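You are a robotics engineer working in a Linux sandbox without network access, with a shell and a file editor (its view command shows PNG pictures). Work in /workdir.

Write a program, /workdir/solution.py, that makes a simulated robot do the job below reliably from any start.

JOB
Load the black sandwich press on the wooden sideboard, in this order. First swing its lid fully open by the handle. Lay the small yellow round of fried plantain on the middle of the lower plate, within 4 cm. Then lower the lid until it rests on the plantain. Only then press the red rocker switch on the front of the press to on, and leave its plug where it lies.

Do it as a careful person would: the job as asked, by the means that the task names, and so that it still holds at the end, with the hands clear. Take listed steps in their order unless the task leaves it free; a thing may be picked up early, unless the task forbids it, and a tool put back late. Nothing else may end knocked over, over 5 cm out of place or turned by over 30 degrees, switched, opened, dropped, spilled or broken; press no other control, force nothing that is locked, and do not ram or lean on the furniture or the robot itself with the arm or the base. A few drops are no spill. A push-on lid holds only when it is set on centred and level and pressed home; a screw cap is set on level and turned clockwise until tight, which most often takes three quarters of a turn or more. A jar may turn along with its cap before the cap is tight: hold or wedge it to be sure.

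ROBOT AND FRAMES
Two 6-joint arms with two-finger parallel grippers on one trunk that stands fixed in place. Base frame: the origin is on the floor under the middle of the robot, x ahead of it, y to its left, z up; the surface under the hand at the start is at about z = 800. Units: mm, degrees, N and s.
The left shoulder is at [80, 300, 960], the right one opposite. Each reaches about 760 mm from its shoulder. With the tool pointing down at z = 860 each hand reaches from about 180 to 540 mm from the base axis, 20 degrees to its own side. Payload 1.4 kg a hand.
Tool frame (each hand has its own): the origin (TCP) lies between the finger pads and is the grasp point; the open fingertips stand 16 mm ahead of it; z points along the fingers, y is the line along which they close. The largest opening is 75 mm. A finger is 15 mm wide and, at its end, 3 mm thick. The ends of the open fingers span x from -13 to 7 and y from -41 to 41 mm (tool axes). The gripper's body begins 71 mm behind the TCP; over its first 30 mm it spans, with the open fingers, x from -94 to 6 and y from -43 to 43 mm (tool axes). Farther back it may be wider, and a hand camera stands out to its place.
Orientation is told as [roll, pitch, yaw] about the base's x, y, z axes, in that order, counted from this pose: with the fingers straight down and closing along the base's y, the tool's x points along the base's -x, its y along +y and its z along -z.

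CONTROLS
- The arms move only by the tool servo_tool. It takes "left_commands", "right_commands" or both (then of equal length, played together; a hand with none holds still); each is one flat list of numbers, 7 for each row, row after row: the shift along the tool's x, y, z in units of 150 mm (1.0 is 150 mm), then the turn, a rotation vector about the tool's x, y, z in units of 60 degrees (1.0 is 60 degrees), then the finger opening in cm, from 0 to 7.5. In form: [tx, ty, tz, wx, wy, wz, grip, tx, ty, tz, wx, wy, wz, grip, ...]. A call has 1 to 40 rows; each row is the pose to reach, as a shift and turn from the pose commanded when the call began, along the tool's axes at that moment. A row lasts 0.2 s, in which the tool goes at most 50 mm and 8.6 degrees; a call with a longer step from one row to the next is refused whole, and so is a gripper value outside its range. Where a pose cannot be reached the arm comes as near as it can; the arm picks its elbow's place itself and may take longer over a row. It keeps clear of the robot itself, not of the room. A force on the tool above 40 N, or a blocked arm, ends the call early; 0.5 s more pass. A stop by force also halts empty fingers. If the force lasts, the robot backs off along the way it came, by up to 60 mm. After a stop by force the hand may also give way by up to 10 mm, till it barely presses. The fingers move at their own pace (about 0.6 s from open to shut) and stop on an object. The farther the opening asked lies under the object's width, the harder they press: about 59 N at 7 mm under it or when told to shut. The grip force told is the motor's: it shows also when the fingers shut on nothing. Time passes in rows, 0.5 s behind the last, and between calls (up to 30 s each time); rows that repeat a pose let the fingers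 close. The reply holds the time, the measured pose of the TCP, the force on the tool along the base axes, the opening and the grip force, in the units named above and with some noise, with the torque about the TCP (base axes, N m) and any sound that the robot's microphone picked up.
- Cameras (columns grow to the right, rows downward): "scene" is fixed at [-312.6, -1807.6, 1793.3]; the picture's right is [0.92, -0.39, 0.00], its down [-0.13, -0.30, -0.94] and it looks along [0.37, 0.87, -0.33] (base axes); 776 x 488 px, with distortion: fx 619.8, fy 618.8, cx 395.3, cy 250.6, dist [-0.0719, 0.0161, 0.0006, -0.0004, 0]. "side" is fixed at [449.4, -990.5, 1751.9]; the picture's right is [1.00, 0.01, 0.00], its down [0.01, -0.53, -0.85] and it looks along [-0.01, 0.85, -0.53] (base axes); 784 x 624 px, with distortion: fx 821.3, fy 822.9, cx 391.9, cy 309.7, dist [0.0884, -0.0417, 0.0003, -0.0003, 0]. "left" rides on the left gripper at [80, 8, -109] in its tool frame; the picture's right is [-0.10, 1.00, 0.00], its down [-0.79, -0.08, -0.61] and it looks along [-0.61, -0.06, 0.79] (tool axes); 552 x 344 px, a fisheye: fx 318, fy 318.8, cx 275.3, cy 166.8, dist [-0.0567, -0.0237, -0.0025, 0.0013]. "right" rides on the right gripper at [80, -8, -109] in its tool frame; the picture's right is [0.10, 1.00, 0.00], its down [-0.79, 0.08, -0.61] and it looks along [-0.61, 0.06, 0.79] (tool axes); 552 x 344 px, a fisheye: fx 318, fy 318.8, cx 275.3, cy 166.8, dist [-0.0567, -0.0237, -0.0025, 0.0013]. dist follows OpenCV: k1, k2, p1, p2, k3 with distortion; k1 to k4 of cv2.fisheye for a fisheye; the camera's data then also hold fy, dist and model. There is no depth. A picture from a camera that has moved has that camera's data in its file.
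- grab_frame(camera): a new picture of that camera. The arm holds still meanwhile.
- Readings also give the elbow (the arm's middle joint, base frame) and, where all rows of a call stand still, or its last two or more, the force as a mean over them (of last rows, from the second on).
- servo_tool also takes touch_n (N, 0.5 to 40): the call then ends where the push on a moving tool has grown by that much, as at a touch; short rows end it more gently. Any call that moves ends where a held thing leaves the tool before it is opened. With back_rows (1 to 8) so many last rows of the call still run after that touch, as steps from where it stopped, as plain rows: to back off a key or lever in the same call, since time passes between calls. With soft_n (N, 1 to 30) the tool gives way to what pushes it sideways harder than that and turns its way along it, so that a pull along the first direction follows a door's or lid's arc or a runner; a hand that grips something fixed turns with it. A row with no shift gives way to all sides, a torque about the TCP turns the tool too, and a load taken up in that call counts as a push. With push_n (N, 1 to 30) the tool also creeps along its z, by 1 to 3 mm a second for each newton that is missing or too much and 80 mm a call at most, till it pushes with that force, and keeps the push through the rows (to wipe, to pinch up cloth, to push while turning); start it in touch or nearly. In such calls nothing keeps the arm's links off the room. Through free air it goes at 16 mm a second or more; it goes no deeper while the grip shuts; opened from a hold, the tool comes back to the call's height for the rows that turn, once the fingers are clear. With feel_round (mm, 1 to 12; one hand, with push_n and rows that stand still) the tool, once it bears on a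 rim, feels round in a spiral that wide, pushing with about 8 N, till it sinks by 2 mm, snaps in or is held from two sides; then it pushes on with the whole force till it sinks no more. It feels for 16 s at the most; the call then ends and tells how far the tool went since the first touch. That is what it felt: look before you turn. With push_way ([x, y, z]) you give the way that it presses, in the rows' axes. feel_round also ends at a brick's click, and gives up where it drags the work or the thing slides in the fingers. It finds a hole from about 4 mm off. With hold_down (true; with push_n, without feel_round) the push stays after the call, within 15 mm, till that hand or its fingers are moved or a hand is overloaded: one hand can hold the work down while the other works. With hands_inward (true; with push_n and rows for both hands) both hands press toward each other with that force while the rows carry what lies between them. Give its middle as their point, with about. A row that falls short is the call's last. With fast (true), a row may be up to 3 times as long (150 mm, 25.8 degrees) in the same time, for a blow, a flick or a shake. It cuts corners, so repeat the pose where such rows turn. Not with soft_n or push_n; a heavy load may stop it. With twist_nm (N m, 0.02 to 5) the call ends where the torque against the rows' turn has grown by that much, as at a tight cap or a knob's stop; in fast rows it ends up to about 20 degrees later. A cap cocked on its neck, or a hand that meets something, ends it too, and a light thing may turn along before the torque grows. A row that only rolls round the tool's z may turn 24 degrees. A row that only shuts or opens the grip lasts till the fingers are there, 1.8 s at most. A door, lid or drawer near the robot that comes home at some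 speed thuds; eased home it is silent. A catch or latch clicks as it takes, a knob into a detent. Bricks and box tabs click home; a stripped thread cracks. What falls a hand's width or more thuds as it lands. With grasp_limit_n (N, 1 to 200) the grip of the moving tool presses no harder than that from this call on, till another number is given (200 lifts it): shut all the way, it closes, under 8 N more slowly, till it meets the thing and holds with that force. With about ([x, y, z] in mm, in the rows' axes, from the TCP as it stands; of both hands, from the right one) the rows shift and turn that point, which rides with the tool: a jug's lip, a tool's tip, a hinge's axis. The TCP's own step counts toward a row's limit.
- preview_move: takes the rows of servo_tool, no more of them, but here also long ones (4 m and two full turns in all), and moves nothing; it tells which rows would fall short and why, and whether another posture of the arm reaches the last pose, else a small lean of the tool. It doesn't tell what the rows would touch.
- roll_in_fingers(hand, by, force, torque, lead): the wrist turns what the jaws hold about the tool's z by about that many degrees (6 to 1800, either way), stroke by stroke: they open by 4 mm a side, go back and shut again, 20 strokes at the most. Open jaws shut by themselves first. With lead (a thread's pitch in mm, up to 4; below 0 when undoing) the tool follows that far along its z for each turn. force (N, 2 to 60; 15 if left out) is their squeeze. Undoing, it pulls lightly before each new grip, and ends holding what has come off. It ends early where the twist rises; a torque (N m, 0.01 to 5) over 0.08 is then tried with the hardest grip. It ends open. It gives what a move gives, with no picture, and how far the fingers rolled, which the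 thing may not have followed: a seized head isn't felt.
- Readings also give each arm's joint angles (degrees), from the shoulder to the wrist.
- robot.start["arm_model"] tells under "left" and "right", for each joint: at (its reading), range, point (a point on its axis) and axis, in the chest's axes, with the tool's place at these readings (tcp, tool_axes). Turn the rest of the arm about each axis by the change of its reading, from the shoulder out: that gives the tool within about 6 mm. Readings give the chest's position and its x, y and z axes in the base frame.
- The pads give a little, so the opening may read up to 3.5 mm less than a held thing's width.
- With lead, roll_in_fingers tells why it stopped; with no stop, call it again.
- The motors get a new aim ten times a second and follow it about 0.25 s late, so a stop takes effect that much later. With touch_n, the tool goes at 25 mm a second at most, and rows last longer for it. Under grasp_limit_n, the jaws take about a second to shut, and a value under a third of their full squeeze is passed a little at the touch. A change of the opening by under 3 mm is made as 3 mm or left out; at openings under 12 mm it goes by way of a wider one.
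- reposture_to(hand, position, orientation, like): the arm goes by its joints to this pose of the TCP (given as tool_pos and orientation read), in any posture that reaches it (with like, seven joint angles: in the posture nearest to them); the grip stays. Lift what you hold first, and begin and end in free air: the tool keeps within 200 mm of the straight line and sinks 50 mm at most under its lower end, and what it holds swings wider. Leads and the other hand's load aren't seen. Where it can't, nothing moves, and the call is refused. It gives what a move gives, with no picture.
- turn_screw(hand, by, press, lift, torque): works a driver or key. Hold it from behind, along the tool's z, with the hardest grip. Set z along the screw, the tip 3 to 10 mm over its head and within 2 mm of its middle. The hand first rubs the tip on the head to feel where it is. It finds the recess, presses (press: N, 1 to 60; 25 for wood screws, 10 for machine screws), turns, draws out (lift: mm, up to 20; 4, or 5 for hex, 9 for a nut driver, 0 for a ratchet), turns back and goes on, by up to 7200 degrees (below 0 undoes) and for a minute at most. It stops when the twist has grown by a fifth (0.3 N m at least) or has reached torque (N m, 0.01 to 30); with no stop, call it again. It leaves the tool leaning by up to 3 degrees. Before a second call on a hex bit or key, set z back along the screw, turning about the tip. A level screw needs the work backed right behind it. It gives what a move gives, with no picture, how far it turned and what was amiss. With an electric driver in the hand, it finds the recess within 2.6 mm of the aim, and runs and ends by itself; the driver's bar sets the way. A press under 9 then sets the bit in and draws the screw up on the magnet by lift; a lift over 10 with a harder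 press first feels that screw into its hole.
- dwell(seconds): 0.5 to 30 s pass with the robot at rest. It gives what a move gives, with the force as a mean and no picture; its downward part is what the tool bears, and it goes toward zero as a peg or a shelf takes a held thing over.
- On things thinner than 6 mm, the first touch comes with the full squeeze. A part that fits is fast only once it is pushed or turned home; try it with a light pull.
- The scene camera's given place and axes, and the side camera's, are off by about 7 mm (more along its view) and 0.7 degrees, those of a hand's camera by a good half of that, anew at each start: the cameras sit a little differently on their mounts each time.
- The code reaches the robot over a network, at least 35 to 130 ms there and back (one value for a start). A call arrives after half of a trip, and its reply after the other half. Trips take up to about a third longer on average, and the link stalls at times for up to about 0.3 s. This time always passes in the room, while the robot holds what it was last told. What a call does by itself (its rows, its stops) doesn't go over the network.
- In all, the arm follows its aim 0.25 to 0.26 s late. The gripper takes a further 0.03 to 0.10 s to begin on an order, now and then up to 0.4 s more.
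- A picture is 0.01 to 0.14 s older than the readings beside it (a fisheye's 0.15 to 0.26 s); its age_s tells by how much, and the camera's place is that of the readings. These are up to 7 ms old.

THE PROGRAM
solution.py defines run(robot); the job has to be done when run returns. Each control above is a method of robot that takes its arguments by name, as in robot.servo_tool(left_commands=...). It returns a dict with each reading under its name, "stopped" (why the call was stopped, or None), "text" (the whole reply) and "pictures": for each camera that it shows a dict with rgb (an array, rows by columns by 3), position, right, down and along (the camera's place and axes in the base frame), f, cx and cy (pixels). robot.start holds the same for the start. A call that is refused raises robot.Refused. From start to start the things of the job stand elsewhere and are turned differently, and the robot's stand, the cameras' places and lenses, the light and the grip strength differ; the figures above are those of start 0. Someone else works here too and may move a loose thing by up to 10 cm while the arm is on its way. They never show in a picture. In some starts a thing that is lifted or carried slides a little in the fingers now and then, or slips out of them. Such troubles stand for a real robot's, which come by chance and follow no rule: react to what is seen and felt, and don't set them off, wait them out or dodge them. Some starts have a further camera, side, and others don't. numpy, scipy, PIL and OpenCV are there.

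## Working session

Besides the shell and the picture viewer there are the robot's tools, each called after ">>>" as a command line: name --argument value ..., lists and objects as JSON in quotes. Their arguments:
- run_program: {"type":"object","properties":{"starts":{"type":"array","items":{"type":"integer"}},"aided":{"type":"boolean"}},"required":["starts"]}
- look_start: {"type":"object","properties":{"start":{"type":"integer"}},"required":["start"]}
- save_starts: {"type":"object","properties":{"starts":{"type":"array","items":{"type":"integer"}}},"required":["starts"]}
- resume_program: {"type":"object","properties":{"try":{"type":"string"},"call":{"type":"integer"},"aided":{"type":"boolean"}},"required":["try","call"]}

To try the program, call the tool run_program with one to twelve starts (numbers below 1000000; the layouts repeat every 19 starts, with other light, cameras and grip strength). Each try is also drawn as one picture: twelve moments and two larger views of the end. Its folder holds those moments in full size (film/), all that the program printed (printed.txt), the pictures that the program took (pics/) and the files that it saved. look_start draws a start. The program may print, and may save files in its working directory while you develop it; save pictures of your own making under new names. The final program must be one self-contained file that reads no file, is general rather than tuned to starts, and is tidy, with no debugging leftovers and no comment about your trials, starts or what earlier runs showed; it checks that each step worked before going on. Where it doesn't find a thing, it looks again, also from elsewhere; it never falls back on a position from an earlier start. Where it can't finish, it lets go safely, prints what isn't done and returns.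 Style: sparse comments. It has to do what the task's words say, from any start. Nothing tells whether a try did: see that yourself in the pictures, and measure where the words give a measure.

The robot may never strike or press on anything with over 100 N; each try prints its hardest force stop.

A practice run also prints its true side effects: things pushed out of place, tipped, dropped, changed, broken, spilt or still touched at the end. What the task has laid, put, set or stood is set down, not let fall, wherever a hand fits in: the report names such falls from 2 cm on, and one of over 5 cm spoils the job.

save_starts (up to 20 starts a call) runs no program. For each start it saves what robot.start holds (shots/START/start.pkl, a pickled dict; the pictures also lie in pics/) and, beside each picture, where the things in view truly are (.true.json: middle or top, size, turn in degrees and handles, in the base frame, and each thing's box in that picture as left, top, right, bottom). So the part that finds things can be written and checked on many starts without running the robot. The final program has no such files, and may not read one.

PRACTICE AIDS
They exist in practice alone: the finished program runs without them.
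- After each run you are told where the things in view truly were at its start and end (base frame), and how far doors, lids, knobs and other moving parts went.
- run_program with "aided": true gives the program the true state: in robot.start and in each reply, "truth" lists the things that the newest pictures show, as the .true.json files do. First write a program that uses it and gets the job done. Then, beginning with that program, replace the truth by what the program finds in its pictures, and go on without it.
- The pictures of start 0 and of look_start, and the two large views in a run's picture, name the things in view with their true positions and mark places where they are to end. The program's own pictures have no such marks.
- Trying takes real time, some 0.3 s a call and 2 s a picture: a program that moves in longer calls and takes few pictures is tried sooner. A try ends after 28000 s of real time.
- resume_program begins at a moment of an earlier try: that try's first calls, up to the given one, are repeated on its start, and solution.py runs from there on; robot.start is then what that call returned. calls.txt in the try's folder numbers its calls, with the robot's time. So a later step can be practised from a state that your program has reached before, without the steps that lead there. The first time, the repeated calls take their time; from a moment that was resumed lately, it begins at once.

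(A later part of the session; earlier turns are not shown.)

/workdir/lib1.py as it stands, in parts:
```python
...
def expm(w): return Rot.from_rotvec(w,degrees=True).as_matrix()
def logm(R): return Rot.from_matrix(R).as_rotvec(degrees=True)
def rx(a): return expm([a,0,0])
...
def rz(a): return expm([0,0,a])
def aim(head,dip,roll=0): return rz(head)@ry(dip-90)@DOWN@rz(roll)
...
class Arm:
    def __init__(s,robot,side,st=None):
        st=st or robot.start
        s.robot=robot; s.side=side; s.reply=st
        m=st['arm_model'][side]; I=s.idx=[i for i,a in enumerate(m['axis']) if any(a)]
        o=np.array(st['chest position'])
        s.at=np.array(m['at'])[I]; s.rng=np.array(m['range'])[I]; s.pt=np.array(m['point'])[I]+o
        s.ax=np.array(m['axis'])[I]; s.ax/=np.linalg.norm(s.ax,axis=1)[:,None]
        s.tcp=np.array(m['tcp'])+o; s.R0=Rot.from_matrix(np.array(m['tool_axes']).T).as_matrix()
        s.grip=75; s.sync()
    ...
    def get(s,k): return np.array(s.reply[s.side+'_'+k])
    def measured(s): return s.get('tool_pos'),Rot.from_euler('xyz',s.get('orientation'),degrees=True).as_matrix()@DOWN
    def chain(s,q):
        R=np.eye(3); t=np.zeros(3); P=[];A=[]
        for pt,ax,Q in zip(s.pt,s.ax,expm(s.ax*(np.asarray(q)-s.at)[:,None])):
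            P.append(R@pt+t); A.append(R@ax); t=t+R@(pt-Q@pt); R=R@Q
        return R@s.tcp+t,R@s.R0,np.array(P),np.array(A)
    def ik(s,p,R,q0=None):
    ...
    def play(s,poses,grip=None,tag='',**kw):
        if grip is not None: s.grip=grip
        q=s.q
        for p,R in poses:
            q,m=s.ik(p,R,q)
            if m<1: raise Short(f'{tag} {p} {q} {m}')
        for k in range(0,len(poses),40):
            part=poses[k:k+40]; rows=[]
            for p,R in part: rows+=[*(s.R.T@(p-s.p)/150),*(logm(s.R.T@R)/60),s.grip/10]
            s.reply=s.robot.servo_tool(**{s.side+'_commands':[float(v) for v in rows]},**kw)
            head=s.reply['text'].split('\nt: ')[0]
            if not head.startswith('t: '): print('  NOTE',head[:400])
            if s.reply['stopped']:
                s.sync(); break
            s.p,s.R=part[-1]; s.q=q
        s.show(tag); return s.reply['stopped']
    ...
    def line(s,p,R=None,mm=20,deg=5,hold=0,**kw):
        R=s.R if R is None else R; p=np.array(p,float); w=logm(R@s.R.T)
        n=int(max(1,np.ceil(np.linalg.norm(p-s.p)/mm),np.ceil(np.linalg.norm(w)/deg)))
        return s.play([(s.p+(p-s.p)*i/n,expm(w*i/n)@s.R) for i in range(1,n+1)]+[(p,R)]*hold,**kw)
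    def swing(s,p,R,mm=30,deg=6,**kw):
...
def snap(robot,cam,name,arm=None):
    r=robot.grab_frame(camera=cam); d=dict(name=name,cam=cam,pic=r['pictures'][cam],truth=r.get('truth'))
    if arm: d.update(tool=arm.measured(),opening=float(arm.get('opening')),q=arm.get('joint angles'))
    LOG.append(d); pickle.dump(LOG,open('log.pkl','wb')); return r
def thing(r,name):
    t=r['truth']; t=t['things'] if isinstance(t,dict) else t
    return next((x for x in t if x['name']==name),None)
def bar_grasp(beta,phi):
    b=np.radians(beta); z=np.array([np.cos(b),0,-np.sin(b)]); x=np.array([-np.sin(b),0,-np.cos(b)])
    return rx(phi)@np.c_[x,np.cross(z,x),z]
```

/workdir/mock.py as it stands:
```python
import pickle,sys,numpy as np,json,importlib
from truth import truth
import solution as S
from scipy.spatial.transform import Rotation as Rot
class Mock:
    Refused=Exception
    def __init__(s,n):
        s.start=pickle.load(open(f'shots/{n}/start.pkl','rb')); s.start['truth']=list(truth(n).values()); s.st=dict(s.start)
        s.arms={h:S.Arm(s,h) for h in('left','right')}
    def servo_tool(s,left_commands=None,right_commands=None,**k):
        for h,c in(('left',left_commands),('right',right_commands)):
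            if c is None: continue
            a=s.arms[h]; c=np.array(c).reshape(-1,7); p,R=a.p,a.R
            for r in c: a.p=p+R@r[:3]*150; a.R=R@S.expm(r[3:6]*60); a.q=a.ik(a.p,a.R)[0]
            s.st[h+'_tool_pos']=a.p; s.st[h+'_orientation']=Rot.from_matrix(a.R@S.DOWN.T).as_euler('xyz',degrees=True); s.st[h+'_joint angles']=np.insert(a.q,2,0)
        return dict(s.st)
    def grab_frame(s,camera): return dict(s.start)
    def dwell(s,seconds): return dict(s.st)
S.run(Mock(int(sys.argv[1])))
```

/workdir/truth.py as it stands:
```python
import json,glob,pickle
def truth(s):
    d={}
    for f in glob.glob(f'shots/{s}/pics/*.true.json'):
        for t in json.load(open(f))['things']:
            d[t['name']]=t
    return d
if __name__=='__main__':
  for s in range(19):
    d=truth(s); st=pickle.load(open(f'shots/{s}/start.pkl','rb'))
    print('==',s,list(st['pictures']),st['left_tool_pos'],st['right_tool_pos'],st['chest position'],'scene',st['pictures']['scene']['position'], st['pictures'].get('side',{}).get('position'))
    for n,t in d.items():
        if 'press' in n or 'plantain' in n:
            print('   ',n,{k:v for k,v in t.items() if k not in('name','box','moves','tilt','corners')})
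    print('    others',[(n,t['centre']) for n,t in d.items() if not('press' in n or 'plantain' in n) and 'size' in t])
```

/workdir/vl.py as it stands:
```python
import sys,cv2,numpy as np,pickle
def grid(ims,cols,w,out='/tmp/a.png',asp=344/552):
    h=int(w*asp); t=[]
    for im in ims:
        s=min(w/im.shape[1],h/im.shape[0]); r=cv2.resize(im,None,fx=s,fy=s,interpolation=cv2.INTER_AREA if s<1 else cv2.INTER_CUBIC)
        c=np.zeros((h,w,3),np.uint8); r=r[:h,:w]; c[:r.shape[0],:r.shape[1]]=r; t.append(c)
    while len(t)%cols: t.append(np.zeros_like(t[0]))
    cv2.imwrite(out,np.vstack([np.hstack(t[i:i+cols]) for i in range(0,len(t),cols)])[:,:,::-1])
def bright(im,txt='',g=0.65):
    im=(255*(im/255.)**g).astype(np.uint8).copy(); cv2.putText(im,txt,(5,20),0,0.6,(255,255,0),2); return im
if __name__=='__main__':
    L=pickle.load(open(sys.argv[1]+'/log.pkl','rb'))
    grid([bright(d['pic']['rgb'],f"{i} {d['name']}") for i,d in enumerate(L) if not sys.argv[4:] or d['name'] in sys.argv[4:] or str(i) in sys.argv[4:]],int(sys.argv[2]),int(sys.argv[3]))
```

View /tmp/a.png

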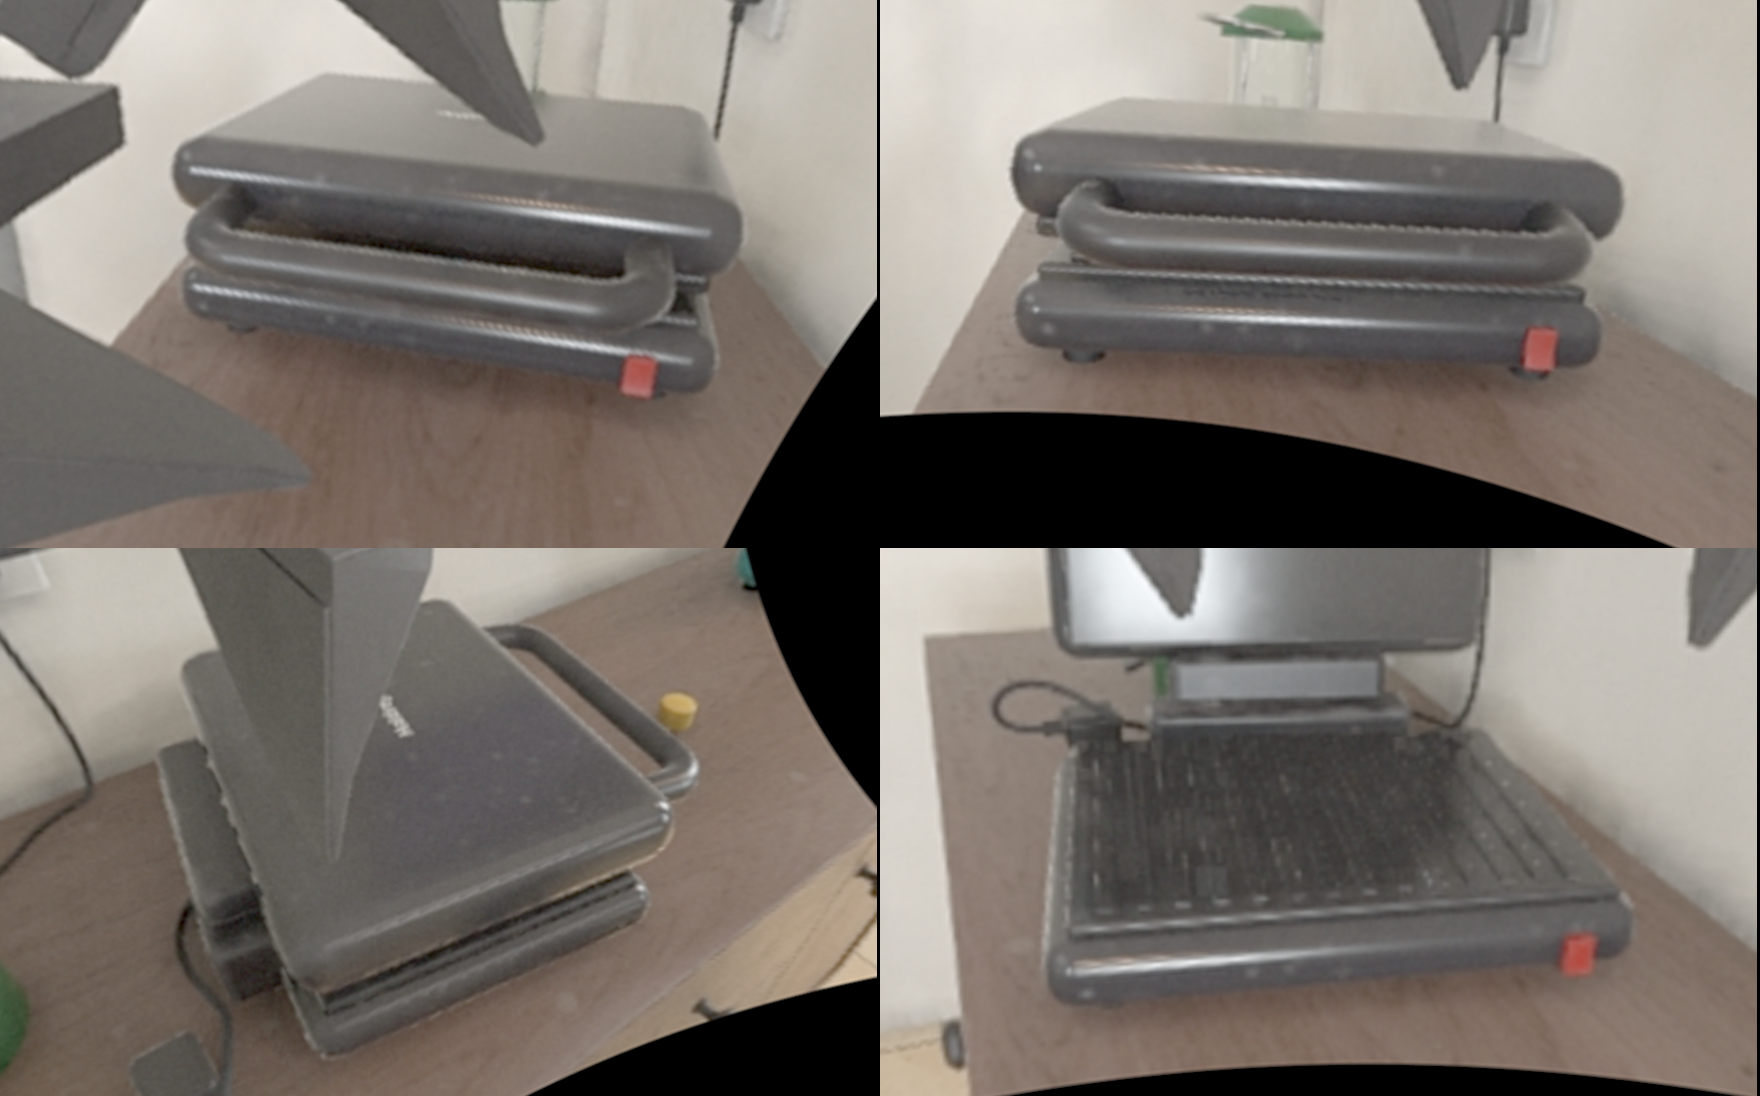

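```bash
cd /workdir; cat > col.py <<'E'
from lib1 import *
import types
ST=pickle.load(open('shots/0/start.pkl','rb')); RB=types.SimpleNamespace(start=ST)
def gripper(op,cy):
    P=[]
    for z in np.arange(16,-66,-4.):
        xm=np.interp(-z,[-16,0,25,45,66],[-8,-20,-48,-94,-94]); t=np.interp(-z,[-16,0,55],[3,6,30])
        for x in np.linspace(xm,7,6):
            tt=np.interp(x,[xm,7],[min(t,8),t])
            for s in(-1,1): P+=[[x,s*op/2,z,0],[x,s*(op/2+tt),z,0]]
    for z in(-71,-86,-101):
        for x in np.linspace(-94,6,7):
            for y in np.linspace(-45,45,5): P.append([x,y,z,0])
    for z in np.arange(-100,-201,-15): P.append([-44,0,z,30])
    for x in np.arange(-15,80,10): P.append([x,cy,-120,7])
    P.append([90,cy,-120,19])
    return np.array(P,float)
def box(P,lo,hi,r):
    c=(np.array(lo)+hi)/2; h=(np.array(hi)-lo)/2-r; d=abs(P-c)-h
    return np.linalg.norm(np.maximum(d,0),axis=1)+np.minimum(d.max(1),0)-r
def seg(P,a,b,r):
    a=np.array(a,float);d=b-a; t=np.clip((P-a)@d/(d@d),0,1); return np.linalg.norm(P-a-t[:,None]*d,axis=1)-r
def sdf(P,a):
    Q=P@rx(-a)
    return dict(table=P[:,2]+71,base=np.minimum(box(P,[-150,-250,-63],[150,-18,-23],16),box(P,[-138,-238,-30],[138,-30,-13],2)),lid=box(Q,[-150,-250,0],[150,-18,44],17),
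      bar=np.minimum.reduce([seg(Q,[-90,-301,14],[90,-301,14],11),seg(Q,[90,-301,14],[107,-285,14],11),seg(Q,[107,-285,14],[107,-240,14],11),seg(Q,[-90,-301,14],[-107,-285,14],11),seg(Q,[-107,-285,14],[-107,-240,14],11)]))
def hand_pts(A,q,G):
    p,R,P,X=A.chain(q); W=G[:,:3]@R.T+p; r=G[:,3]
    sg=1 if A.side=='left' else -1
    E=[P[4]+sg*X[4]*k for k in(10,30,40)]+[P[3]]+[P[2]+(P[3]-P[2])*k for k in(.2,.4,.6,.8)]
    return np.vstack([W,E]),np.r_[r,[34]*4,[30]*4]
if __name__=='__main__':
    A=Arm(RB,'right'); G=gripper(0,-8); Rp=rz(-10)
    for px,py in [(497,201),(497,301),(547,251),(597,251),(597,301)]:
        o=np.array([px,py,871.]); res=[]
        for head in range(30,91,10):
          for dip in range(10,56,5):
            for roll in (-120,-105,-90,-75,-60,-45,-30,0,30,45,60,75,90,105,120):
                R=aim(head,dip,roll); tips=np.array([[x,y,16] for x in(-8,7) for y in(-3,3)]); k=np.argmax(tips@R.T@Rp[:,1])
                p=o+Rp@[110,-255,-50]-R@tips[k]
                q,m=A.ik(p,R,[0,40,80,10,60,np.clip(roll,-100,100)])
                if m<5 or q[2]<20: continue
                W,r=hand_pts(A,q,G); d=sdf((W-o)@Rp,5); d['wall']=px+207-W[:,0]
                far=np.linalg.norm(W-(p+R@tips[k]),axis=1)>28
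                c={n:(v-r)[far].min() for n,v in d.items()}
                res.append((min(c.values()),head,dip,roll,q,c))
        res.sort(key=lambda r:-r[0]); print(px,py)
        for r in res[:5]: print('  ',round(r[0]),r[1:4],np.round(r[4]),{k:round(v) for k,v in r[5].items()})
        c=o+Rp@[0,-134,-1]; h=np.degrees(np.arctan2(c[1]+300,c[0]-60))
        print('  plate',[(d,np.round(A.ik(c,aim(h,d),[h,60,40,30,90,0])[0][2]),round(A.ik(c,aim(h,d),[h,60,40,30,90,0])[1])) for d in(50,45,40,35,30,25)])
E
time python3 col.py | sed 's/np.float64//g'
```

```text
497 201
   14 (70, 25, 90) [ 7. 58. 83. -5. 36. 50.] {'table': 14, 'base': 23, 'lid': 62, 'bar': 14, 'wall': 61}
   13 (80, 25, 90) [ 7. 62. 71. 15. 30. 36.] {'table': 14, 'base': 24, 'lid': 63, 'bar': 13, 'wall': 35}
   12 (80, 25, 75) [ 7. 61. 71. 15. 30. 21.] {'table': 12, 'base': 23, 'lid': 62, 'bar': 16, 'wall': 36}
   12 (80, 35, 105) [ 7. 66. 59. 33. 39. 43.] {'table': 12, 'base': 21, 'lid': 54, 'bar': 15, 'wall': 16}
   11 (70, 25, 75) [ 7. 56. 83. -4. 36. 36.] {'table': 16, 'base': 20, 'lid': 62, 'bar': 11, 'wall': 61}
  plate [(50, (80.0), 69), (45, (88.0), 79), (40, (95.0), 80), (35, (101.0), 74), (30, (107.0), 67), (25, (112.0), 57)]
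497 301
   14 (70, 25, 90) [ 18.  61.  78. -12.  44.  61.] {'table': 14, 'base': 23, 'lid': 62, 'bar': 14, 'wall': 67}
   13 (80, 25, 90) [18. 65. 68.  2. 37. 51.] {'table': 14, 'base': 24, 'lid': 63, 'bar': 13, 'wall': 49}
   12 (80, 25, 75) [18. 64. 67.  3. 37. 36.] {'table': 12, 'base': 23, 'lid': 62, 'bar': 16, 'wall': 49}
   12 (80, 35, 105) [18. 69. 53. 24. 43. 57.] {'table': 12, 'base': 21, 'lid': 54, 'bar': 15, 'wall': 26}
   11 (70, 25, 75) [ 18.  60.  77. -10.  45.  47.] {'table': 16, 'base': 20, 'lid': 62, 'bar': 11, 'wall': 66}
  plate [(50, (43.0), 41), (45, (57.0), 55), (40, (68.0), 66), (35, (76.0), 69), (30, (83.0), 71), (25, (89.0), 68)]
547 251
   14 (70, 25, 90) [11. 70. 58.  4. 39. 55.] {'table': 14, 'base': 23, 'lid': 62, 'bar': 14, 'wall': 66}
   13 (80, 25, 90) [11. 78. 40. 24. 32. 43.] {'table': 14, 'base': 24, 'lid': 63, 'bar': 13, 'wall': 41}
   12 (80, 25, 75) [12. 77. 39. 25. 33. 28.] {'table': 12, 'base': 23, 'lid': 62, 'bar': 16, 'wall': 41}
   11 (70, 25, 75) [12. 69. 57.  5. 40. 41.] {'table': 16, 'base': 20, 'lid': 62, 'bar': 11, 'wall': 65}
   10 (70, 35, 105) [12. 71. 51. 22. 46. 62.] {'table': 12, 'base': 25, 'lid': 54, 'bar': 10, 'wall': 56}
  plate [(50, (43.0), 41), (45, (57.0), 55), (40, (68.0), 66), (35, (76.0), 69), (30, (83.0), 71), (25, (89.0), 68)]
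597 251
   10 (60, 25, 90) [11. 76. 48.  1. 47. 64.] {'table': 14, 'base': 26, 'lid': 61, 'bar': 10, 'wall': 83}
   9 (60, 25, 75) [12. 75. 46.  3. 47. 50.] {'table': 16, 'base': 24, 'lid': 60, 'bar': 9, 'wall': 82}
   7 (40, 20, 75) [ 15.  64.  79. -30.  67.  66.] {'table': 7, 'base': 22, 'lid': 56, 'bar': 10, 'wall': 118}
   7 (60, 20, 75) [11. 75. 52. -8. 45. 54.] {'table': 7, 'base': 25, 'lid': 65, 'bar': 17, 'wall': 83}
   7 (50, 20, 75) [ 13.  68.  68. -22.  55.  60.] {'table': 7, 'base': 25, 'lid': 62, 'bar': 13, 'wall': 100}
  plate [(50, (2.0), -20), (45, (16.0), 14), (40, (45.0), 43), (35, (58.0), 56), (30, (67.0), 62), (25, (74.0), 64)]
597 301
   10 (60, 25, 90) [16. 80. 40.  3. 51. 68.] {'table': 14, 'base': 26, 'lid': 61, 'bar': 10, 'wall': 83}
   9 (60, 25, 75) [16. 80. 37.  6. 51. 53.] {'table': 16, 'base': 24, 'lid': 60, 'bar': 9, 'wall': 82}
   7 (40, 20, 75) [ 20.  67.  72. -28.  71.  68.] {'table': 7, 'base': 22, 'lid': 55, 'bar': 10, 'wall': 118}
   7 (50, 20, 75) [ 18.  71.  62. -20.  60.  63.] {'table': 7, 'base': 25, 'lid': 62, 'bar': 13, 'wall': 100}
   7 (60, 20, 75) [16. 79. 44. -6. 49. 57.] {'table': 7, 'base': 25, 'lid': 65, 'bar': 17, 'wall': 83}
  plate [(50, (2.0), -49), (45, (2.0), -31), (40, (2.0), -13), (35, (30.0), 28), (30, (47.0), 45), (25, (57.0), 55)]
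real	0m28.132s
user	0m28.097s
sys	0m0.119s
```

```bash
cd /workdir; cat > e3.py <<'E'
def settle(A,p,R,tol=1.5,n=3,tag='',**kw):
    for i in range(n):
        pm,Rm=A.measured(); e=p-pm; w=logm(R@Rm.T)
        if np.linalg.norm(e)<tol: break
        A.line(A.p+e,expm(w)@A.R,mm=6,hold=1,tag=tag+'-fix',**kw)
def run(robot):
    L=Arm(robot,'left'); A=Arm(robot,'right')
    t=thing(robot.start,'sandwich press plate'); o=np.array(t['pivot']); Rp=rz(-10)
    W=lambda *p:o+Rp@p
    A.line(A.p+[0,0,100],aim(0,80),tag='up')
    A.swing([400,-290,1010],aim(58,68),tag='v1'); r=snap(robot,'right','r1',A)
    L.line([L.p[0]-15,L.p[1],1000],aim(0,82),tag='up')
    L.swing([290,200,1040],aim(-22,80),tag='v1'); snap(robot,'left','l1',L)
    L.swing(W(-170,-270,130),aim(-12,78),tag='v2'); snap(robot,'left','l2',L)
    G=bar_grasp(28,38); n=rx(38)@[0,0,1]; g=np.array([-35,-301,14])-8*n
    def at(a,back=0,up=0):
        Rl=Rp@rx(-a); return o+Rl@(g+up*n-back*G[:,2]),Rl@G
    L.swing(*at(0,70,60),tag='pre0',grip=65)
    L.line(*at(0,70,15),tag='pre1',hold=1); snap(robot,'left','l3',L)
    L.line(*at(0,0,0),mm=8,tag='in',hold=1); settle(L,*at(0),n=2); snap(robot,'left','l4',L)
    L.play([(L.p,L.R)],grip=0,grasp_limit_n=30,tag='shut')
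    L.play([at(a) for a in np.arange(2,103,2)]+[at(102)]*2,tag='open')
    L.play([(L.p,L.R)],grip=40,tag='loose'); snap(robot,'left','l5',L)
    r=snap(robot,'right','r2',A); print('  lid',thing(r,'sandwich press plate')['now'])
    c=np.array(thing(r,'fried plantain round')['centre']); h=np.degrees(np.arctan2(c[1]+300,c[0]-60)); pad=np.array([-1,0,8])
    R=aim(h,75); A.swing(c+[0,0,90]-R@pad,R,tag='over'); r=snap(robot,'right','p1',A)
    R=aim(h,50); c=np.array(thing(r,'fried plantain round')['centre'])
    p=c+[0,0,4]-R@pad
    A.swing(p+[0,0,25]-35*R[:,2],R,tag='pre'); r=snap(robot,'right','p2',A)
    c=np.array(thing(r,'fried plantain round')['centre']);p=c+[0,0,4]-R@pad
    A.line(p,R,mm=8,hold=1,tag='down'); settle(A,p,R); snap(robot,'right','p3',A)
    A.play([(A.p,A.R)],grip=0,grasp_limit_n=4,tag='shut'); snap(robot,'right','p4',A)
    A.line(p+[0,0,150],mm=15,tag='lift'); r=snap(robot,'right','p5',A); print(thing(r,'fried plantain round'))
    c=W(0,-134,-13+11); h=np.degrees(np.arctan2(c[1]+300,c[0]-60))
    R=aim(h,55); A.swing(W(-70,-300,100),R,tag='look'); snap(robot,'right','q1',A)
    for d in(50,45,40,35):
        R=aim(h,d); q,m=A.ik(c+[0,0,40]-R@pad,R)
        if m>25: break
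    p=c+[0,0,4]-R@pad
    A.swing(p+[0,0,45],R,tag='above'); snap(robot,'right','q2',A)
    A.line(p,mm=6,hold=1,tag='set'); settle(A,p,R); r=snap(robot,'right','q3',A); print(thing(r,'fried plantain round'))
    A.play([(A.p,A.R)]*2,grip=60,tag='rel')
    A.line(p+[0,0,60]-40*R[:,2],tag='off')
    A.swing(W(-70,-300,100),aim(h,60),grip=75,tag='look'); r=snap(robot,'right','q4',A); print(thing(r,'fried plantain round'))
    A.swing(W(20,-480,100),aim(70,60),tag='away'); snap(robot,'right','q5',A)
    L.play([(L.p,L.R)],grip=0,grasp_limit_n=30,tag='shut')
    L.play([at(a) for a in np.arange(100,15,-2)],tag='close')
    for a in(12,9,6,3):
        L.line(*at(a),mm=4,hold=2,tag=f'c{a}'); r=snap(robot,'right','c',A); print('  lid',thing(r,'sandwich press plate')['now'])
    L.line(*L.measured(),tag='relax')
    L.play([(L.p,L.R)]*2,grip=65,tag='rel'); r=snap(robot,'right','c',A); print('  lid',thing(r,'sandwich press plate')['now'])
    L.line(*at(6,70,15),tag='out');L.line(*at(6,70,70),tag='out'); L.swing([290,200,1040],aim(-22,80),tag='home'); snap(robot,'left','l6',L)
    R=aim(68 if o[0]<570 else 60,25,90); tip=np.array([0,0,16]); s=W(110,-258,-50)
    A.swing(s-R@tip-Rp[:,1]*110+[0,0,50],R,grip=0,grasp_limit_n=200,tag='sw0'); snap(robot,'right','s0',A)
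    p=s-R@tip-Rp[:,1]*25+[0,0,2]
    A.line(p-Rp[:,1]*50,tag='sw1'); snap(robot,'right','s1',A)
    A.line(p,mm=8,hold=1,tag='sw2'); settle(A,p,R); snap(robot,'right','s2',A); snap(robot,'scene','s2')
    A.line(A.p+Rp[:,1]*38,mm=3,touch_n=12,tag='press'); print(A.reply['text'][-200:]); r=snap(robot,'right','s3',A); print(thing(r,'sandwich press switch'))
    A.line(p,mm=8,tag='back'); r=snap(robot,'right','s4',A)
    A.line(p-Rp[:,1]*80+[0,0,30]); snap(robot,'right','s5',A)
E
cat lib1.py e3.py > solution.py; sed -i "s/s.start\['truth'\]=list(truth(n).values())/s.start['truth']=list(truth(n).values())/" mock.py; for s in 8 15 18 16; do python3 mock.py $s 2>&1 | grep -E "^(sw2|set|v2|look|away|over|lib1|solution|Short)|Error" | sed 's/dp.*q \[/q [/' | cut -c1-150; done
```

```text
v2 l t 0.0 p [ 332.7   14.6 1001. ] q [46 28 64 78 97 33]
over r t 0.0 p [ 502.1 -172.8  908.5] q [16 40 67 59 90  0]
look r t 0.0 p [426.  -32.3 971. ] q [35 18 90 37 86 -6]
set r t 0.0 p [519.3 115.1 878.5] q [42 59 46 35 90  0]
look r t 0.0 p [426.  -32.3 971. ] q [36 22 82 46 87 -6]
away r t 0.0 p [ 483.3 -225.2  971. ] q [  5  27  74  66  63 -62]
sw2 r t 0.0 p [600.8 -60.2 829.8] q [ 9 64 69 -1 39 55]
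v2 l t 0.0 p [ 382.7   64.6 1001. ] q [36 29 63 78 95 23]
over r t 0.0 p [ 532.1 -167.8  908.5] q [16 49 51 65 90  0]
look r t 0.0 p [476.   17.7 971. ] q [37 35 65 45 87 -5]
set r t 0.0 p [568.5 164.2 876.8] q [42 68 38 19 90  0]
look r t 0.0 p [476.   17.7 971. ] q [37 41 53 56 87 -5]
away r t 0.0 p [ 533.3 -175.2  971. ] q [ 10  42  49  72  64 -56]
sw2 r t 0.0 p [648.9  -9.4 829.8] q [14 73 52 -2 49 66]
v2 l t 0.0 p [ 282.7  -35.4 1001. ] q [56 30 61 81 98 43]
over r t 0.0 p [ 371.1 -207.9  908.5] q [ 16   9 110  45  90   0]
look r t 0.0 p [376.  -82.3 971. ] q [ 33   3 108  35  85  -7]
set r t 0.0 p [469.3  65.1 878.5] q [42 39 82 19 90  0]
look r t 0.0 p [376.  -82.3 971. ] q [ 34   7 102  42  86  -7]
away r t 0.0 p [ 433.3 -275.2  971. ] q [ -3  16  88  66  61 -70]
sw2 r t 0.0 p [ 550.8 -110.2  829.8] q [ 4 54 90 -7 35 49]
v2 l t 0.0 p [ 332.7   64.6 1001. ] q [40 19 77 74 96 28]
over r t 0.0 p [ 338.3 -147.5  908.5] q [ 29   8 112  45  90   0]
look r t 0.0 p [426.   17.7 971. ] q [40 25 80 40 87 -4]
set r t 0.0 p [519.  164.2 877.4] q [45 59 52 19 90  0]
look r t 0.0 p [426.   17.7 971. ] q [40 30 71 49 88 -4]
away r t 0.0 p [ 483.3 -175.2  971. ] q [ 11  28  73  63  65 -55]
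sw2 r t 0.0 p [600.8 -10.2 829.8] q [14 66 66 -4 43 60]
```

```bash
cd /workdir; cat lib1.py e3.py > solution.py
```

```text
(no output)
```

>>> run_program --starts '[8]' --aided true

```text
start 8: the program ran to its end; ended at 116 s after 80 calls; force stops 0; side effects: none; picture: runs/005_start8/film.png
truly, at the start (base frame, mm): sandwich press plate middle [522.0, 113.0, 893.0], turned to -0.0 degrees (shut 0.0, open 100.0); fried plantain round middle [505.0, -172.0, 811.0], turned 135.0 degrees; sandwich press switch middle [611.0, -19.0, 828.0], turned to -7.0 degrees (shut -7.0, open 7.0); sandwich press plug middle [429.0, 320.0, 821.0], turned -90.0 degrees; sandwich press cord middle [453.0, 294.0, 837.0]; lantern switch middle [486.0, 430.0, 835.0], turned to -0.0 degrees (shut 0.0, open 44.0); lantern bail middle [504.0, 430.0, 978.0], turned to 0.1 degrees (shut -80.0, open 80.0); storm lantern middle [550.0, 430.0, 897.0], turned -90.0 degrees; sandwich press middle [526.0, 135.0, 834.0], turned -10.0 degrees; radio middle [602.0, -571.0, 896.0], turned -95.0 degrees; radio volume knob middle [546.0, -618.0, 856.0], turned to 0.0 degrees (shut 0.0, open 270.0); coin middle [394.0, -654.0, 811.0], turned 129.0 degrees; top sideboard drawer middle [464.0, -50.0, 630.0], slid to 0.0 (shut 0.0, open 308.0); trinket dish middle [410.0, -670.0, 812.0], turned 90.0 degrees; door key middle [410.0, -670.0, 812.0], turned 120.0 degrees; coin middle [432.0, -670.0, 809.0], turned 170.0 degrees
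truly, at the end (base frame, mm): sandwich press plate middle [523.0, 115.0, 905.0], turned to 4.9 degrees (shut 0.0, open 100.0); fried plantain round middle [525.0, 117.0, 869.0], turned 162.0 degrees; second sandwich press plate top [523.0, 119.0, 858.0], turned -10.0 degrees; sandwich press switch middle [611.0, -18.0, 828.0], turned to -7.0 degrees (shut -7.0, open 7.0); top sideboard drawer middle [464.0, -50.0, 630.0], slid to 0.0 (shut 0.0, open 308.0); sandwich press middle [526.0, 135.0, 834.0], turned -10.0 degrees; sandwich press cord middle [453.0, 294.0, 837.0]; sandwich press plug middle [429.0, 320.0, 821.0], turned -90.0 degrees; lantern bail middle [504.0, 430.0, 978.0], turned to 0.1 degrees (shut -80.0, open 80.0); lantern switch middle [486.0, 430.0, 835.0], turned to -0.0 degrees (shut 0.0, open 44.0); storm lantern middle [550.0, 430.0, 897.0], turned -90.0 degrees; radio middle [602.0, -571.0, 896.0], turned -95.0 degrees
truly, parts that move: sandwich press plate turns from 0 (shut) to 100 (open) degrees: -0 at the start, -0 to 100 on the way, 4.9 at the end; sandwich press switch turns from -7 (shut) to 7 (open) degrees: -7 at the start, -7 to -7 on the way, -7 at the end; lantern switch turns from 0 (shut) to 44 (open) degrees: -0 at the start, -0 to -0 on the way, -0 at the end; lantern bail turns from -80 (shut) to 80 (open) degrees: 0.1 at the start, 0.1 to 0.1 on the way, 0.1 at the end; radio volume knob turns from 0 (shut) to 270 (open) degrees: 0 at the start, 0 to 0 on the way, 0 at the end; top sideboard drawer slides from 0 (shut) to 308 (open) mm: 0 at the start, 0 to 0 on the way, 0 at the end; radio tuning knob turns from 0 (shut) to 270 (open) degrees: 0 at the start, 0 to 0 on the way, 0 at the end; middle sideboard drawer slides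 from 0 (shut) to 308 (open) mm: 0 at the start, 0 to 0 on the way, 0 at the end
.2] F [ 0.8  0.5 -1.6] op 21.8 28.9 q [ 53  31  96   4 136   3]
  lid 7.8
c9 l t 87.1 p [458.  -35.  921.3] dp [-4.  -5.3 -3.6] dR [-1.5  2.1 -2.1] F [-2.   2.9  0.1] op 21.8 28.5 q [ 54  33  95   3 137   2]
  lid 5.8
c6 l t 89.1 p [459.2 -34.8 918.2] dp [-2.3 -2.7  8.6] dR [-0.7  0.8 -1.4] F [-4.4  4.4  3.4] op 22.0 29.7 q [ 54  35  94   2 141  -1]
  lid 5.4
c3 l t 91.1 p [459.3 -35.6 915.7] dp [-2.  -1.9 21.5] dR [ 0.  -1.  -0.9] F [-4.7  6.1  6.4] op 22.4 31.9 q [ 55  37  94  -2 145  -4]
  lid 5.1
relax l t 92.3 p [459.1 -35.6 917.7] dp [-0.2  0.   2. ] dR [ 0.3 -0.2 -0.2] F [-0.7  1.2  0.6] op 22.2 32.0 q [ 55  36  94  -2 145  -5]
rel l t 93.5 p [458.6 -35.3 917.2] dp [-0.7  0.3  1.5] dR [ 0.2 -0.1 -0.1] F [ 0.   0.  -0.1] op 65.6 0.0 q [ 55  36  94  -1 145  -5]
  lid 4.9
out l t 95.1 p [397.5 -46.8 944.9] dp [ 1.2 -0.4 -5.3] dR [ 0.2  0.3 -0.5] F [ 1.8  0.  -1.5] op 65.6 0.1 q [ 62  30  95  15 148   9]
out l t 96.4 p [390.8 -72.4 999.1] dp [-0.4  2.7  2.3] dR [-0.4 -0.  -0.5] F [-1.7  9.9 -2.5] op 65.6 0.0 q [ 64  31  79  31 149  12]
home l t 99.5 p [ 292.7  198.5 1040.2] dp [ 2.7 -1.5  0.2] dR [ 0.1 -0.7  0.5] F [ 3.2 -2.5  3.3] op 65.6 0.0 q [24 -2 92 80 91  2]
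sw0 r t 103.9 p [ 587.4 -143.1  884.1] dp [1.4 0.9 6.3] dR [-0.7 -0.8 -0.2] F [1.  0.4 1.2] op 0.0 43.1 q [ 0 54 74 13 34 43]
sw1 r t 105.3 p [ 590.1 -110.5  834.4] dp [-2.  -1.   4.6] dR [0.  0.1 0.2] F [-8.8 -1.4  3.5] op 0.0 43.9 q [ 4 61 74  3 35 48]
sw2 r t 107.8 p [599.  -62.5 834.7] dp [-1.8 -2.3  4.9] dR [-0.   0.   0.2] F [-5.3 -1.8  1.8] op 0.0 43.3 q [ 9 63 70 -1 39 54]
-fix r t 108.8 p [600.5 -59.2 828.9] dp [-2.  -1.2  4.1] dR [-0.   0.2  0.4] F [-5.5 -0.7  1.6] op 0.0 43.4 q [ 9 65 69 -1 39 55]
press r t 112.1 p [609.9 -37.2 828.1] dp [0. 0. 0.] dR [0. 0. 0.] F [ 3.3  1.4 -0.6] op 0.0 43.7 q [11 67 65 -2 42 58]
0], [0.0, 1.0, 0.0], [0.0, 0.0, 1.0]]
stopped in row 12 (right hand): the force on the tool changed by as much as was asked; the commanded pose now lies on the row's line, as far along as the tool got
{'name': 'sandwich press switch', 'centre': [611.0, -18.0, 828.0], 'handles': [[610.0, -21.0, 821.0]], 'moves': 'turns', 'axis': [0.98, -0.17, 0.0], 'pivot': [611.0, -17.0, 828.0], 'now': -7.0, 'shut_open': [-7.0, 7.0]}
back r t 113.7 p [598.1 -56.6 822.4] dp [-2.7  3.6 -7.4] dR [-0.2  1.1 -0.1] F [ 6.2  1.8 -3.1] op 0.0 43.0 q [10 64 70 -2 40 56]
 r t 115.6 p [ 586.1 -135.8  852.2] dp [-0.8  3.2 -7.6] dR [-0.2  0.6  0. ] F [ 3.6  0.5 -2.7] op 0.0 43.5 q [ 1 57 76  7 34 46]
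```

```bash
cd /workdir; sed -n '8,32p' runs/005_start8/printed.txt | cut -c1-175; python3 vl.py runs/005_start8 4 480 r1 l1 l2 l3 p1 p2 p4 q1 q2 q3 q4 q5 s0 s1 s2 s3
```

```text
in l t 17.8 p [458.5 -33.5 882.9] dp [-2.6  1.   4.2] dR [-0.1  0.   0.2] F [-2.7  1.3  1.3] op 64.9 0.1 q [ 56  42  94  -3 147  -4]
-fix l t 18.8 p [461.4 -34.8 878.1] dp [-2.3  0.7  3.6] dR [-0.1 -0.1  0.2] F [-2.8  2.6  0.8] op 64.9 0.2 q [ 55  42  94  -5 146  -5]
shut l t 22.0 p [462.3 -32.7 879.3] dp [-1.4  2.8  4.8] dR [ 0.9 -0.3  0.4] F [-1.9  2.1  2.8] op 22.0 29.3 q [ 55  42  94  -5 147  -6]
open l t 33.9 p [ 524.3  316.6 1153.4] dp [-0.2 -8.5 -5.6] dR [ 1.1  0.4 -0.8] F [-1.2 -4.8 -3.4] op 21.8 27.2 q [-22  10  90  13  34  47]
loose l t 35.0 p [ 523.3  324.3 1154.3] dp [-1.2 -0.8 -4.7] dR [0.6 0.6 0.1] F [-2.5 -0.9 -1.9] op 39.8 0.0 q [-23  10  90  13  34  47]
  lid 100.0
over r t 37.5 p [ 499.6 -174.1  911.1] dp [-2.5 -1.3  2.6] dR [0.1 0.3 0.4] F [-9.  -3.1 -2.7] op 75.0 0.1 q [16 39 67 59 90  0]
pre r t 39.3 p [ 478.2 -180.8  869.1] dp [ 0.5 -0.9 -3.2] dR [-0.   0.6  0.1] F [ 6.3  1.  -1.3] op 75.0 0.1 q [ 16  18 117   6  90   0]
down r t 41.9 p [ 495.4 -175.   821.9] dp [-3.9 -1.4  1.4] dR [ 0.   0.5 -0. ] F [-3.9 -1.2  0.8] op 75.0 0.0 q [ 16  27 116  -3  90   0]
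-fix r t 43.0 p [ 500.8 -173.6  820.9] dp [-2.4 -1.3  1.8] dR [ 0.   0.4 -0.1] F [-5.4 -1.7  1.8] op 75.0 0.1 q [ 16  28 116  -3  90   0]
-fix r t 44.0 p [ 501.2 -173.1  821.4] dp [-0.6 -0.8  2.7] dR [ 0.1  0.1 -0.1] F [-1.  -0.9  1.7] op 75.0 0.0 q [ 16  28 116  -4  90   0]
-fix r t 45.1 p [ 500.6 -173.4  820.4] dp [ 0.7 -0.6  2.7] dR [ 0.2 -0.1 -0.2] F [-0.4 -0.6  1.1] op 75.0 0.1 q [ 16  28 116  -4  90   0]
shut r t 49.2 p [ 500.6 -173.5  820.3] dp [ 0.7 -0.7  2.6] dR [ 0.2 -0.1 -0.2] F [-1.  -1.   0.7] op 29.7 4.7 q [ 16  28 116  -4  90   0]
lift r t 52.3 p [ 498.6 -174.6  960.8] dp [-0.7 -1.  -9.7] dR [-0.1  1.  -0.2] F [ 0.3 -0.5 -3.8] op 29.7 4.6 q [16 15 98 28 90  0]
{'name': 'fried plantain round', 'centre': [503.0, -174.0, 951.0], 'size': [32.0, 32.0, 22.0], 'yaw': 135.0, 'tilt': 1, 'foot_top_z': [939.0, 962.0]}
look r t 54.3 p [426.3 -34.2 972.8] dp [ 0.3 -1.9  1.8] dR [-0.2 -0.  -0.4] F [-5.9 -4.3 -2.9] op 29.7 4.6 q [35 18 90 38 86 -5]
above r t 56.7 p [520.1 113.4 925.3] dp [ 0.8 -1.7  1.8] dR [-0.1 -0.   0. ] F [1.2 0.4 0.5] op 29.7 4.4 q [42 61 32 47 90  0]
set r t 59.3 p [522.9 117.4 882.9] dp [3.6 2.3 4.4] dR [ 0.5 -0.6  0. ] F [5.4 5.8 2.1] op 29.7 4.4 q [42 59 45 35 90  0]
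-fix r t 60.6 p [521.9 116.6 882.1] dp [6.1 3.9 8. ] dR [ 1.3 -1.7  0.2] F [-3.9 -4.3  1. ] op 29.7 4.2 q [42 58 47 33 90  0]
-fix r t 61.6 p [518.2 113.3 882.5] dp [ 5.   2.1 12. ] dR [ 1.1 -1.6  0.3] F [-6.1 -5.4  0. ] op 29.7 4.4 q [42 58 46 36 90  0]
-fix r t 62.7 p [519.7 114.5 881.8] dp [ 5.3  1.5 15.4] dR [ 1.2 -1.5  0. ] F [-8.5 -7.7  0.5] op 29.7 4.0 q [42 59 45 36 90  0]
{'name': 'fried plantain round', 'centre': [525.0, 117.0, 869.0], 'size': [32.0, 32.0, 22.0], 'yaw': 162.0, 'tilt': 1, 'foot_top_z': [858.0, 881.0]}
rel r t 64.3 p [519.2 114.6 881.5] dp [ 4.8  1.6 15.1] dR [ 1.1 -1.4  0.1] F [-0.4 -1.6  1.4] op 59.6 0.0 q [42 59 46 36 90  0]
off r t 66.2 p [501.9  97.2 962.3] dp [ 1.6 -0.6 -6.8] dR [-0.4  0.3  0.1] F [7.8 6.3 1.3] op 59.6 0.1 q [42 57 29 56 90  0]
look r t 68.4 p [425.9 -31.3 966.9] dp [-0.1  1.  -4.1] dR [-0.5  0.4 -0.3] F [-2.5 -1.4 -2. ] op 74.8 0.0 q [36 23 82 46 87 -5]
```

View /tmp/a.png

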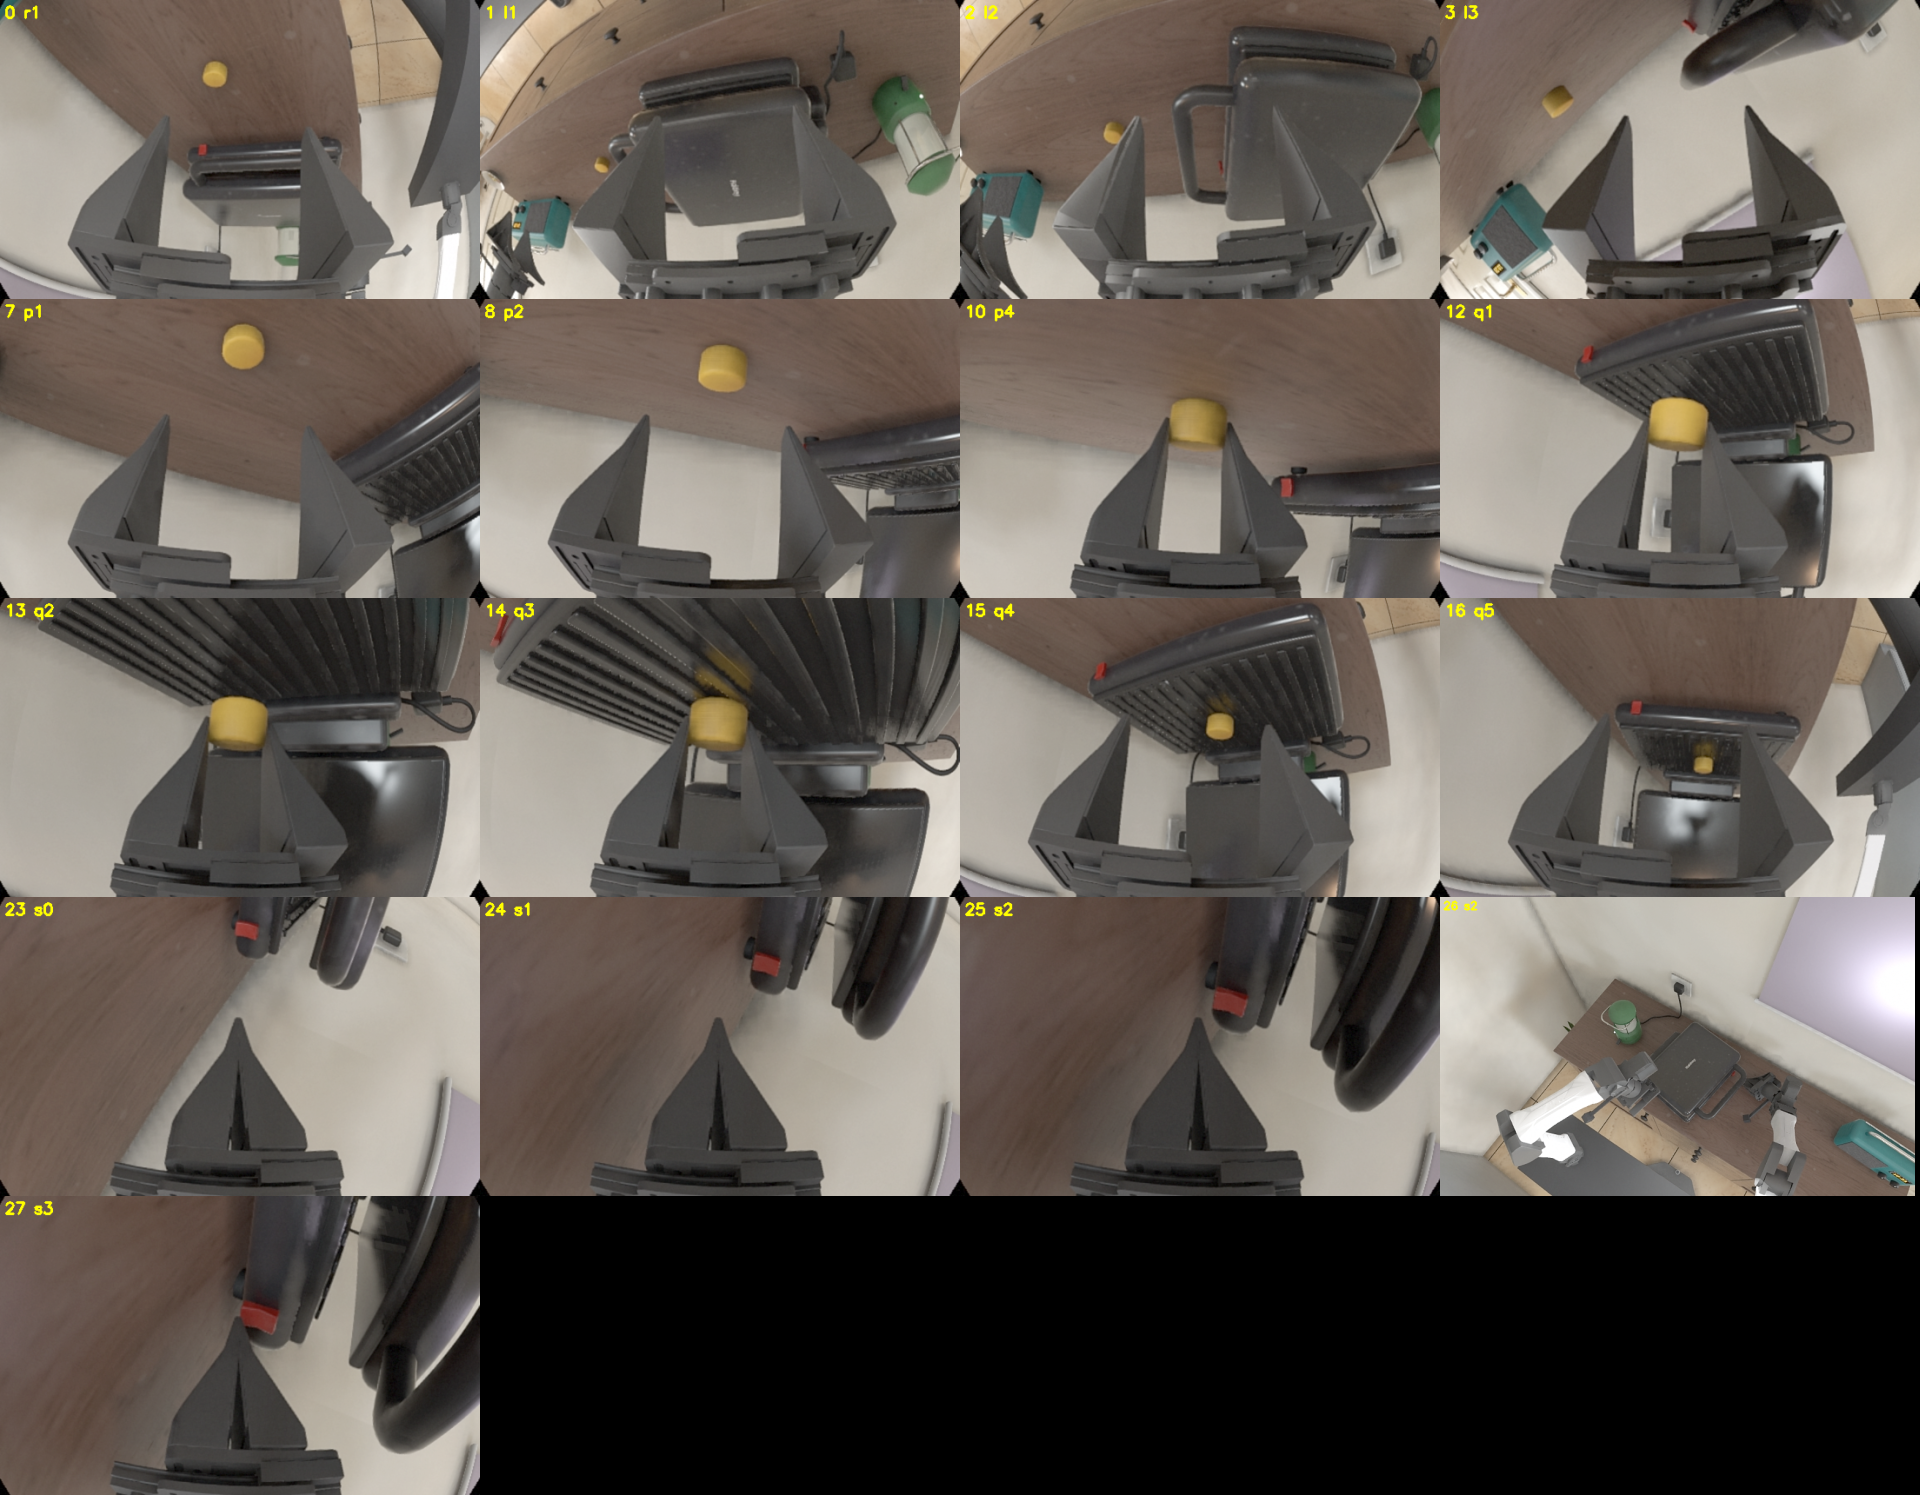

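```bash
cd /workdir; tail -14 runs/005_start8/calls.txt; python3 - <<'E'
s=open('lib1.py').read()
s=s.replace("""            head=s.reply['text'].split('\\nt: ')[0]
            if not head.startswith('t: '): print('  NOTE',head[:400])
""","""            note=[l for l in s.reply['text'].split('\\n') if not l.startswith(('t:','left_','right_','chest','left joints','right joints'))]
            if note: print('  NOTE',' | '.join(note)[:300], [k for k in s.reply if 'sound' in k or 'hear' in k])
""")
s=s.replace("m=st['arm_model'][side]","m=(st.get('arm_model') or MODEL)[side]").replace("o=np.array(st['chest position'])","o=np.array([0,0,960.])")
import pickle
s+="\nMODEL="+repr(pickle.load(open('shots/8/start.pkl','rb'))['arm_model'])+"\n"
open('lib1.py','w').write(s)
E
cat > e4.py <<'E'
def run(robot):
    A=Arm(robot,'right'); A.grip=0; Rp=rz(-10); v=Rp[:,1]
    p=A.p.copy()
    A.line(p+[0,0,-3]+v*8,hold=1,tag='a')
    for i in range(8):
        A.line(A.p+v*(12 if i==0 else 4),mm=3,hold=2,tag=f'k{i}'); r=snap(robot,'right','s',A); t=thing(r,'sandwich press switch'); print(t['now'],t['pivot'])
        if t['now']>5: break
    A.line(p,mm=8); snap(robot,'right','s',A)
E
cat lib1.py e4.py > solution.py
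```

```text
67 103.9 s servo_tool
68 104.1 s grab_frame
69 105.3 s servo_tool
70 105.5 s grab_frame
71 107.8 s servo_tool
72 108.8 s servo_tool
73 108.9 s grab_frame
74 109.1 s grab_frame
75 112.1 s servo_tool
76 112.2 s grab_frame
77 113.7 s servo_tool
78 113.8 s grab_frame
79 115.6 s servo_tool
80 115.7 s grab_frame
```

```bash
cd /workdir; sed -i 's/p+\[0,0,-3\]+v\*8/p+[0,0,8]+v*4/' e4.py; cat lib1.py e4.py > solution.py
```

```text
(no output)
```

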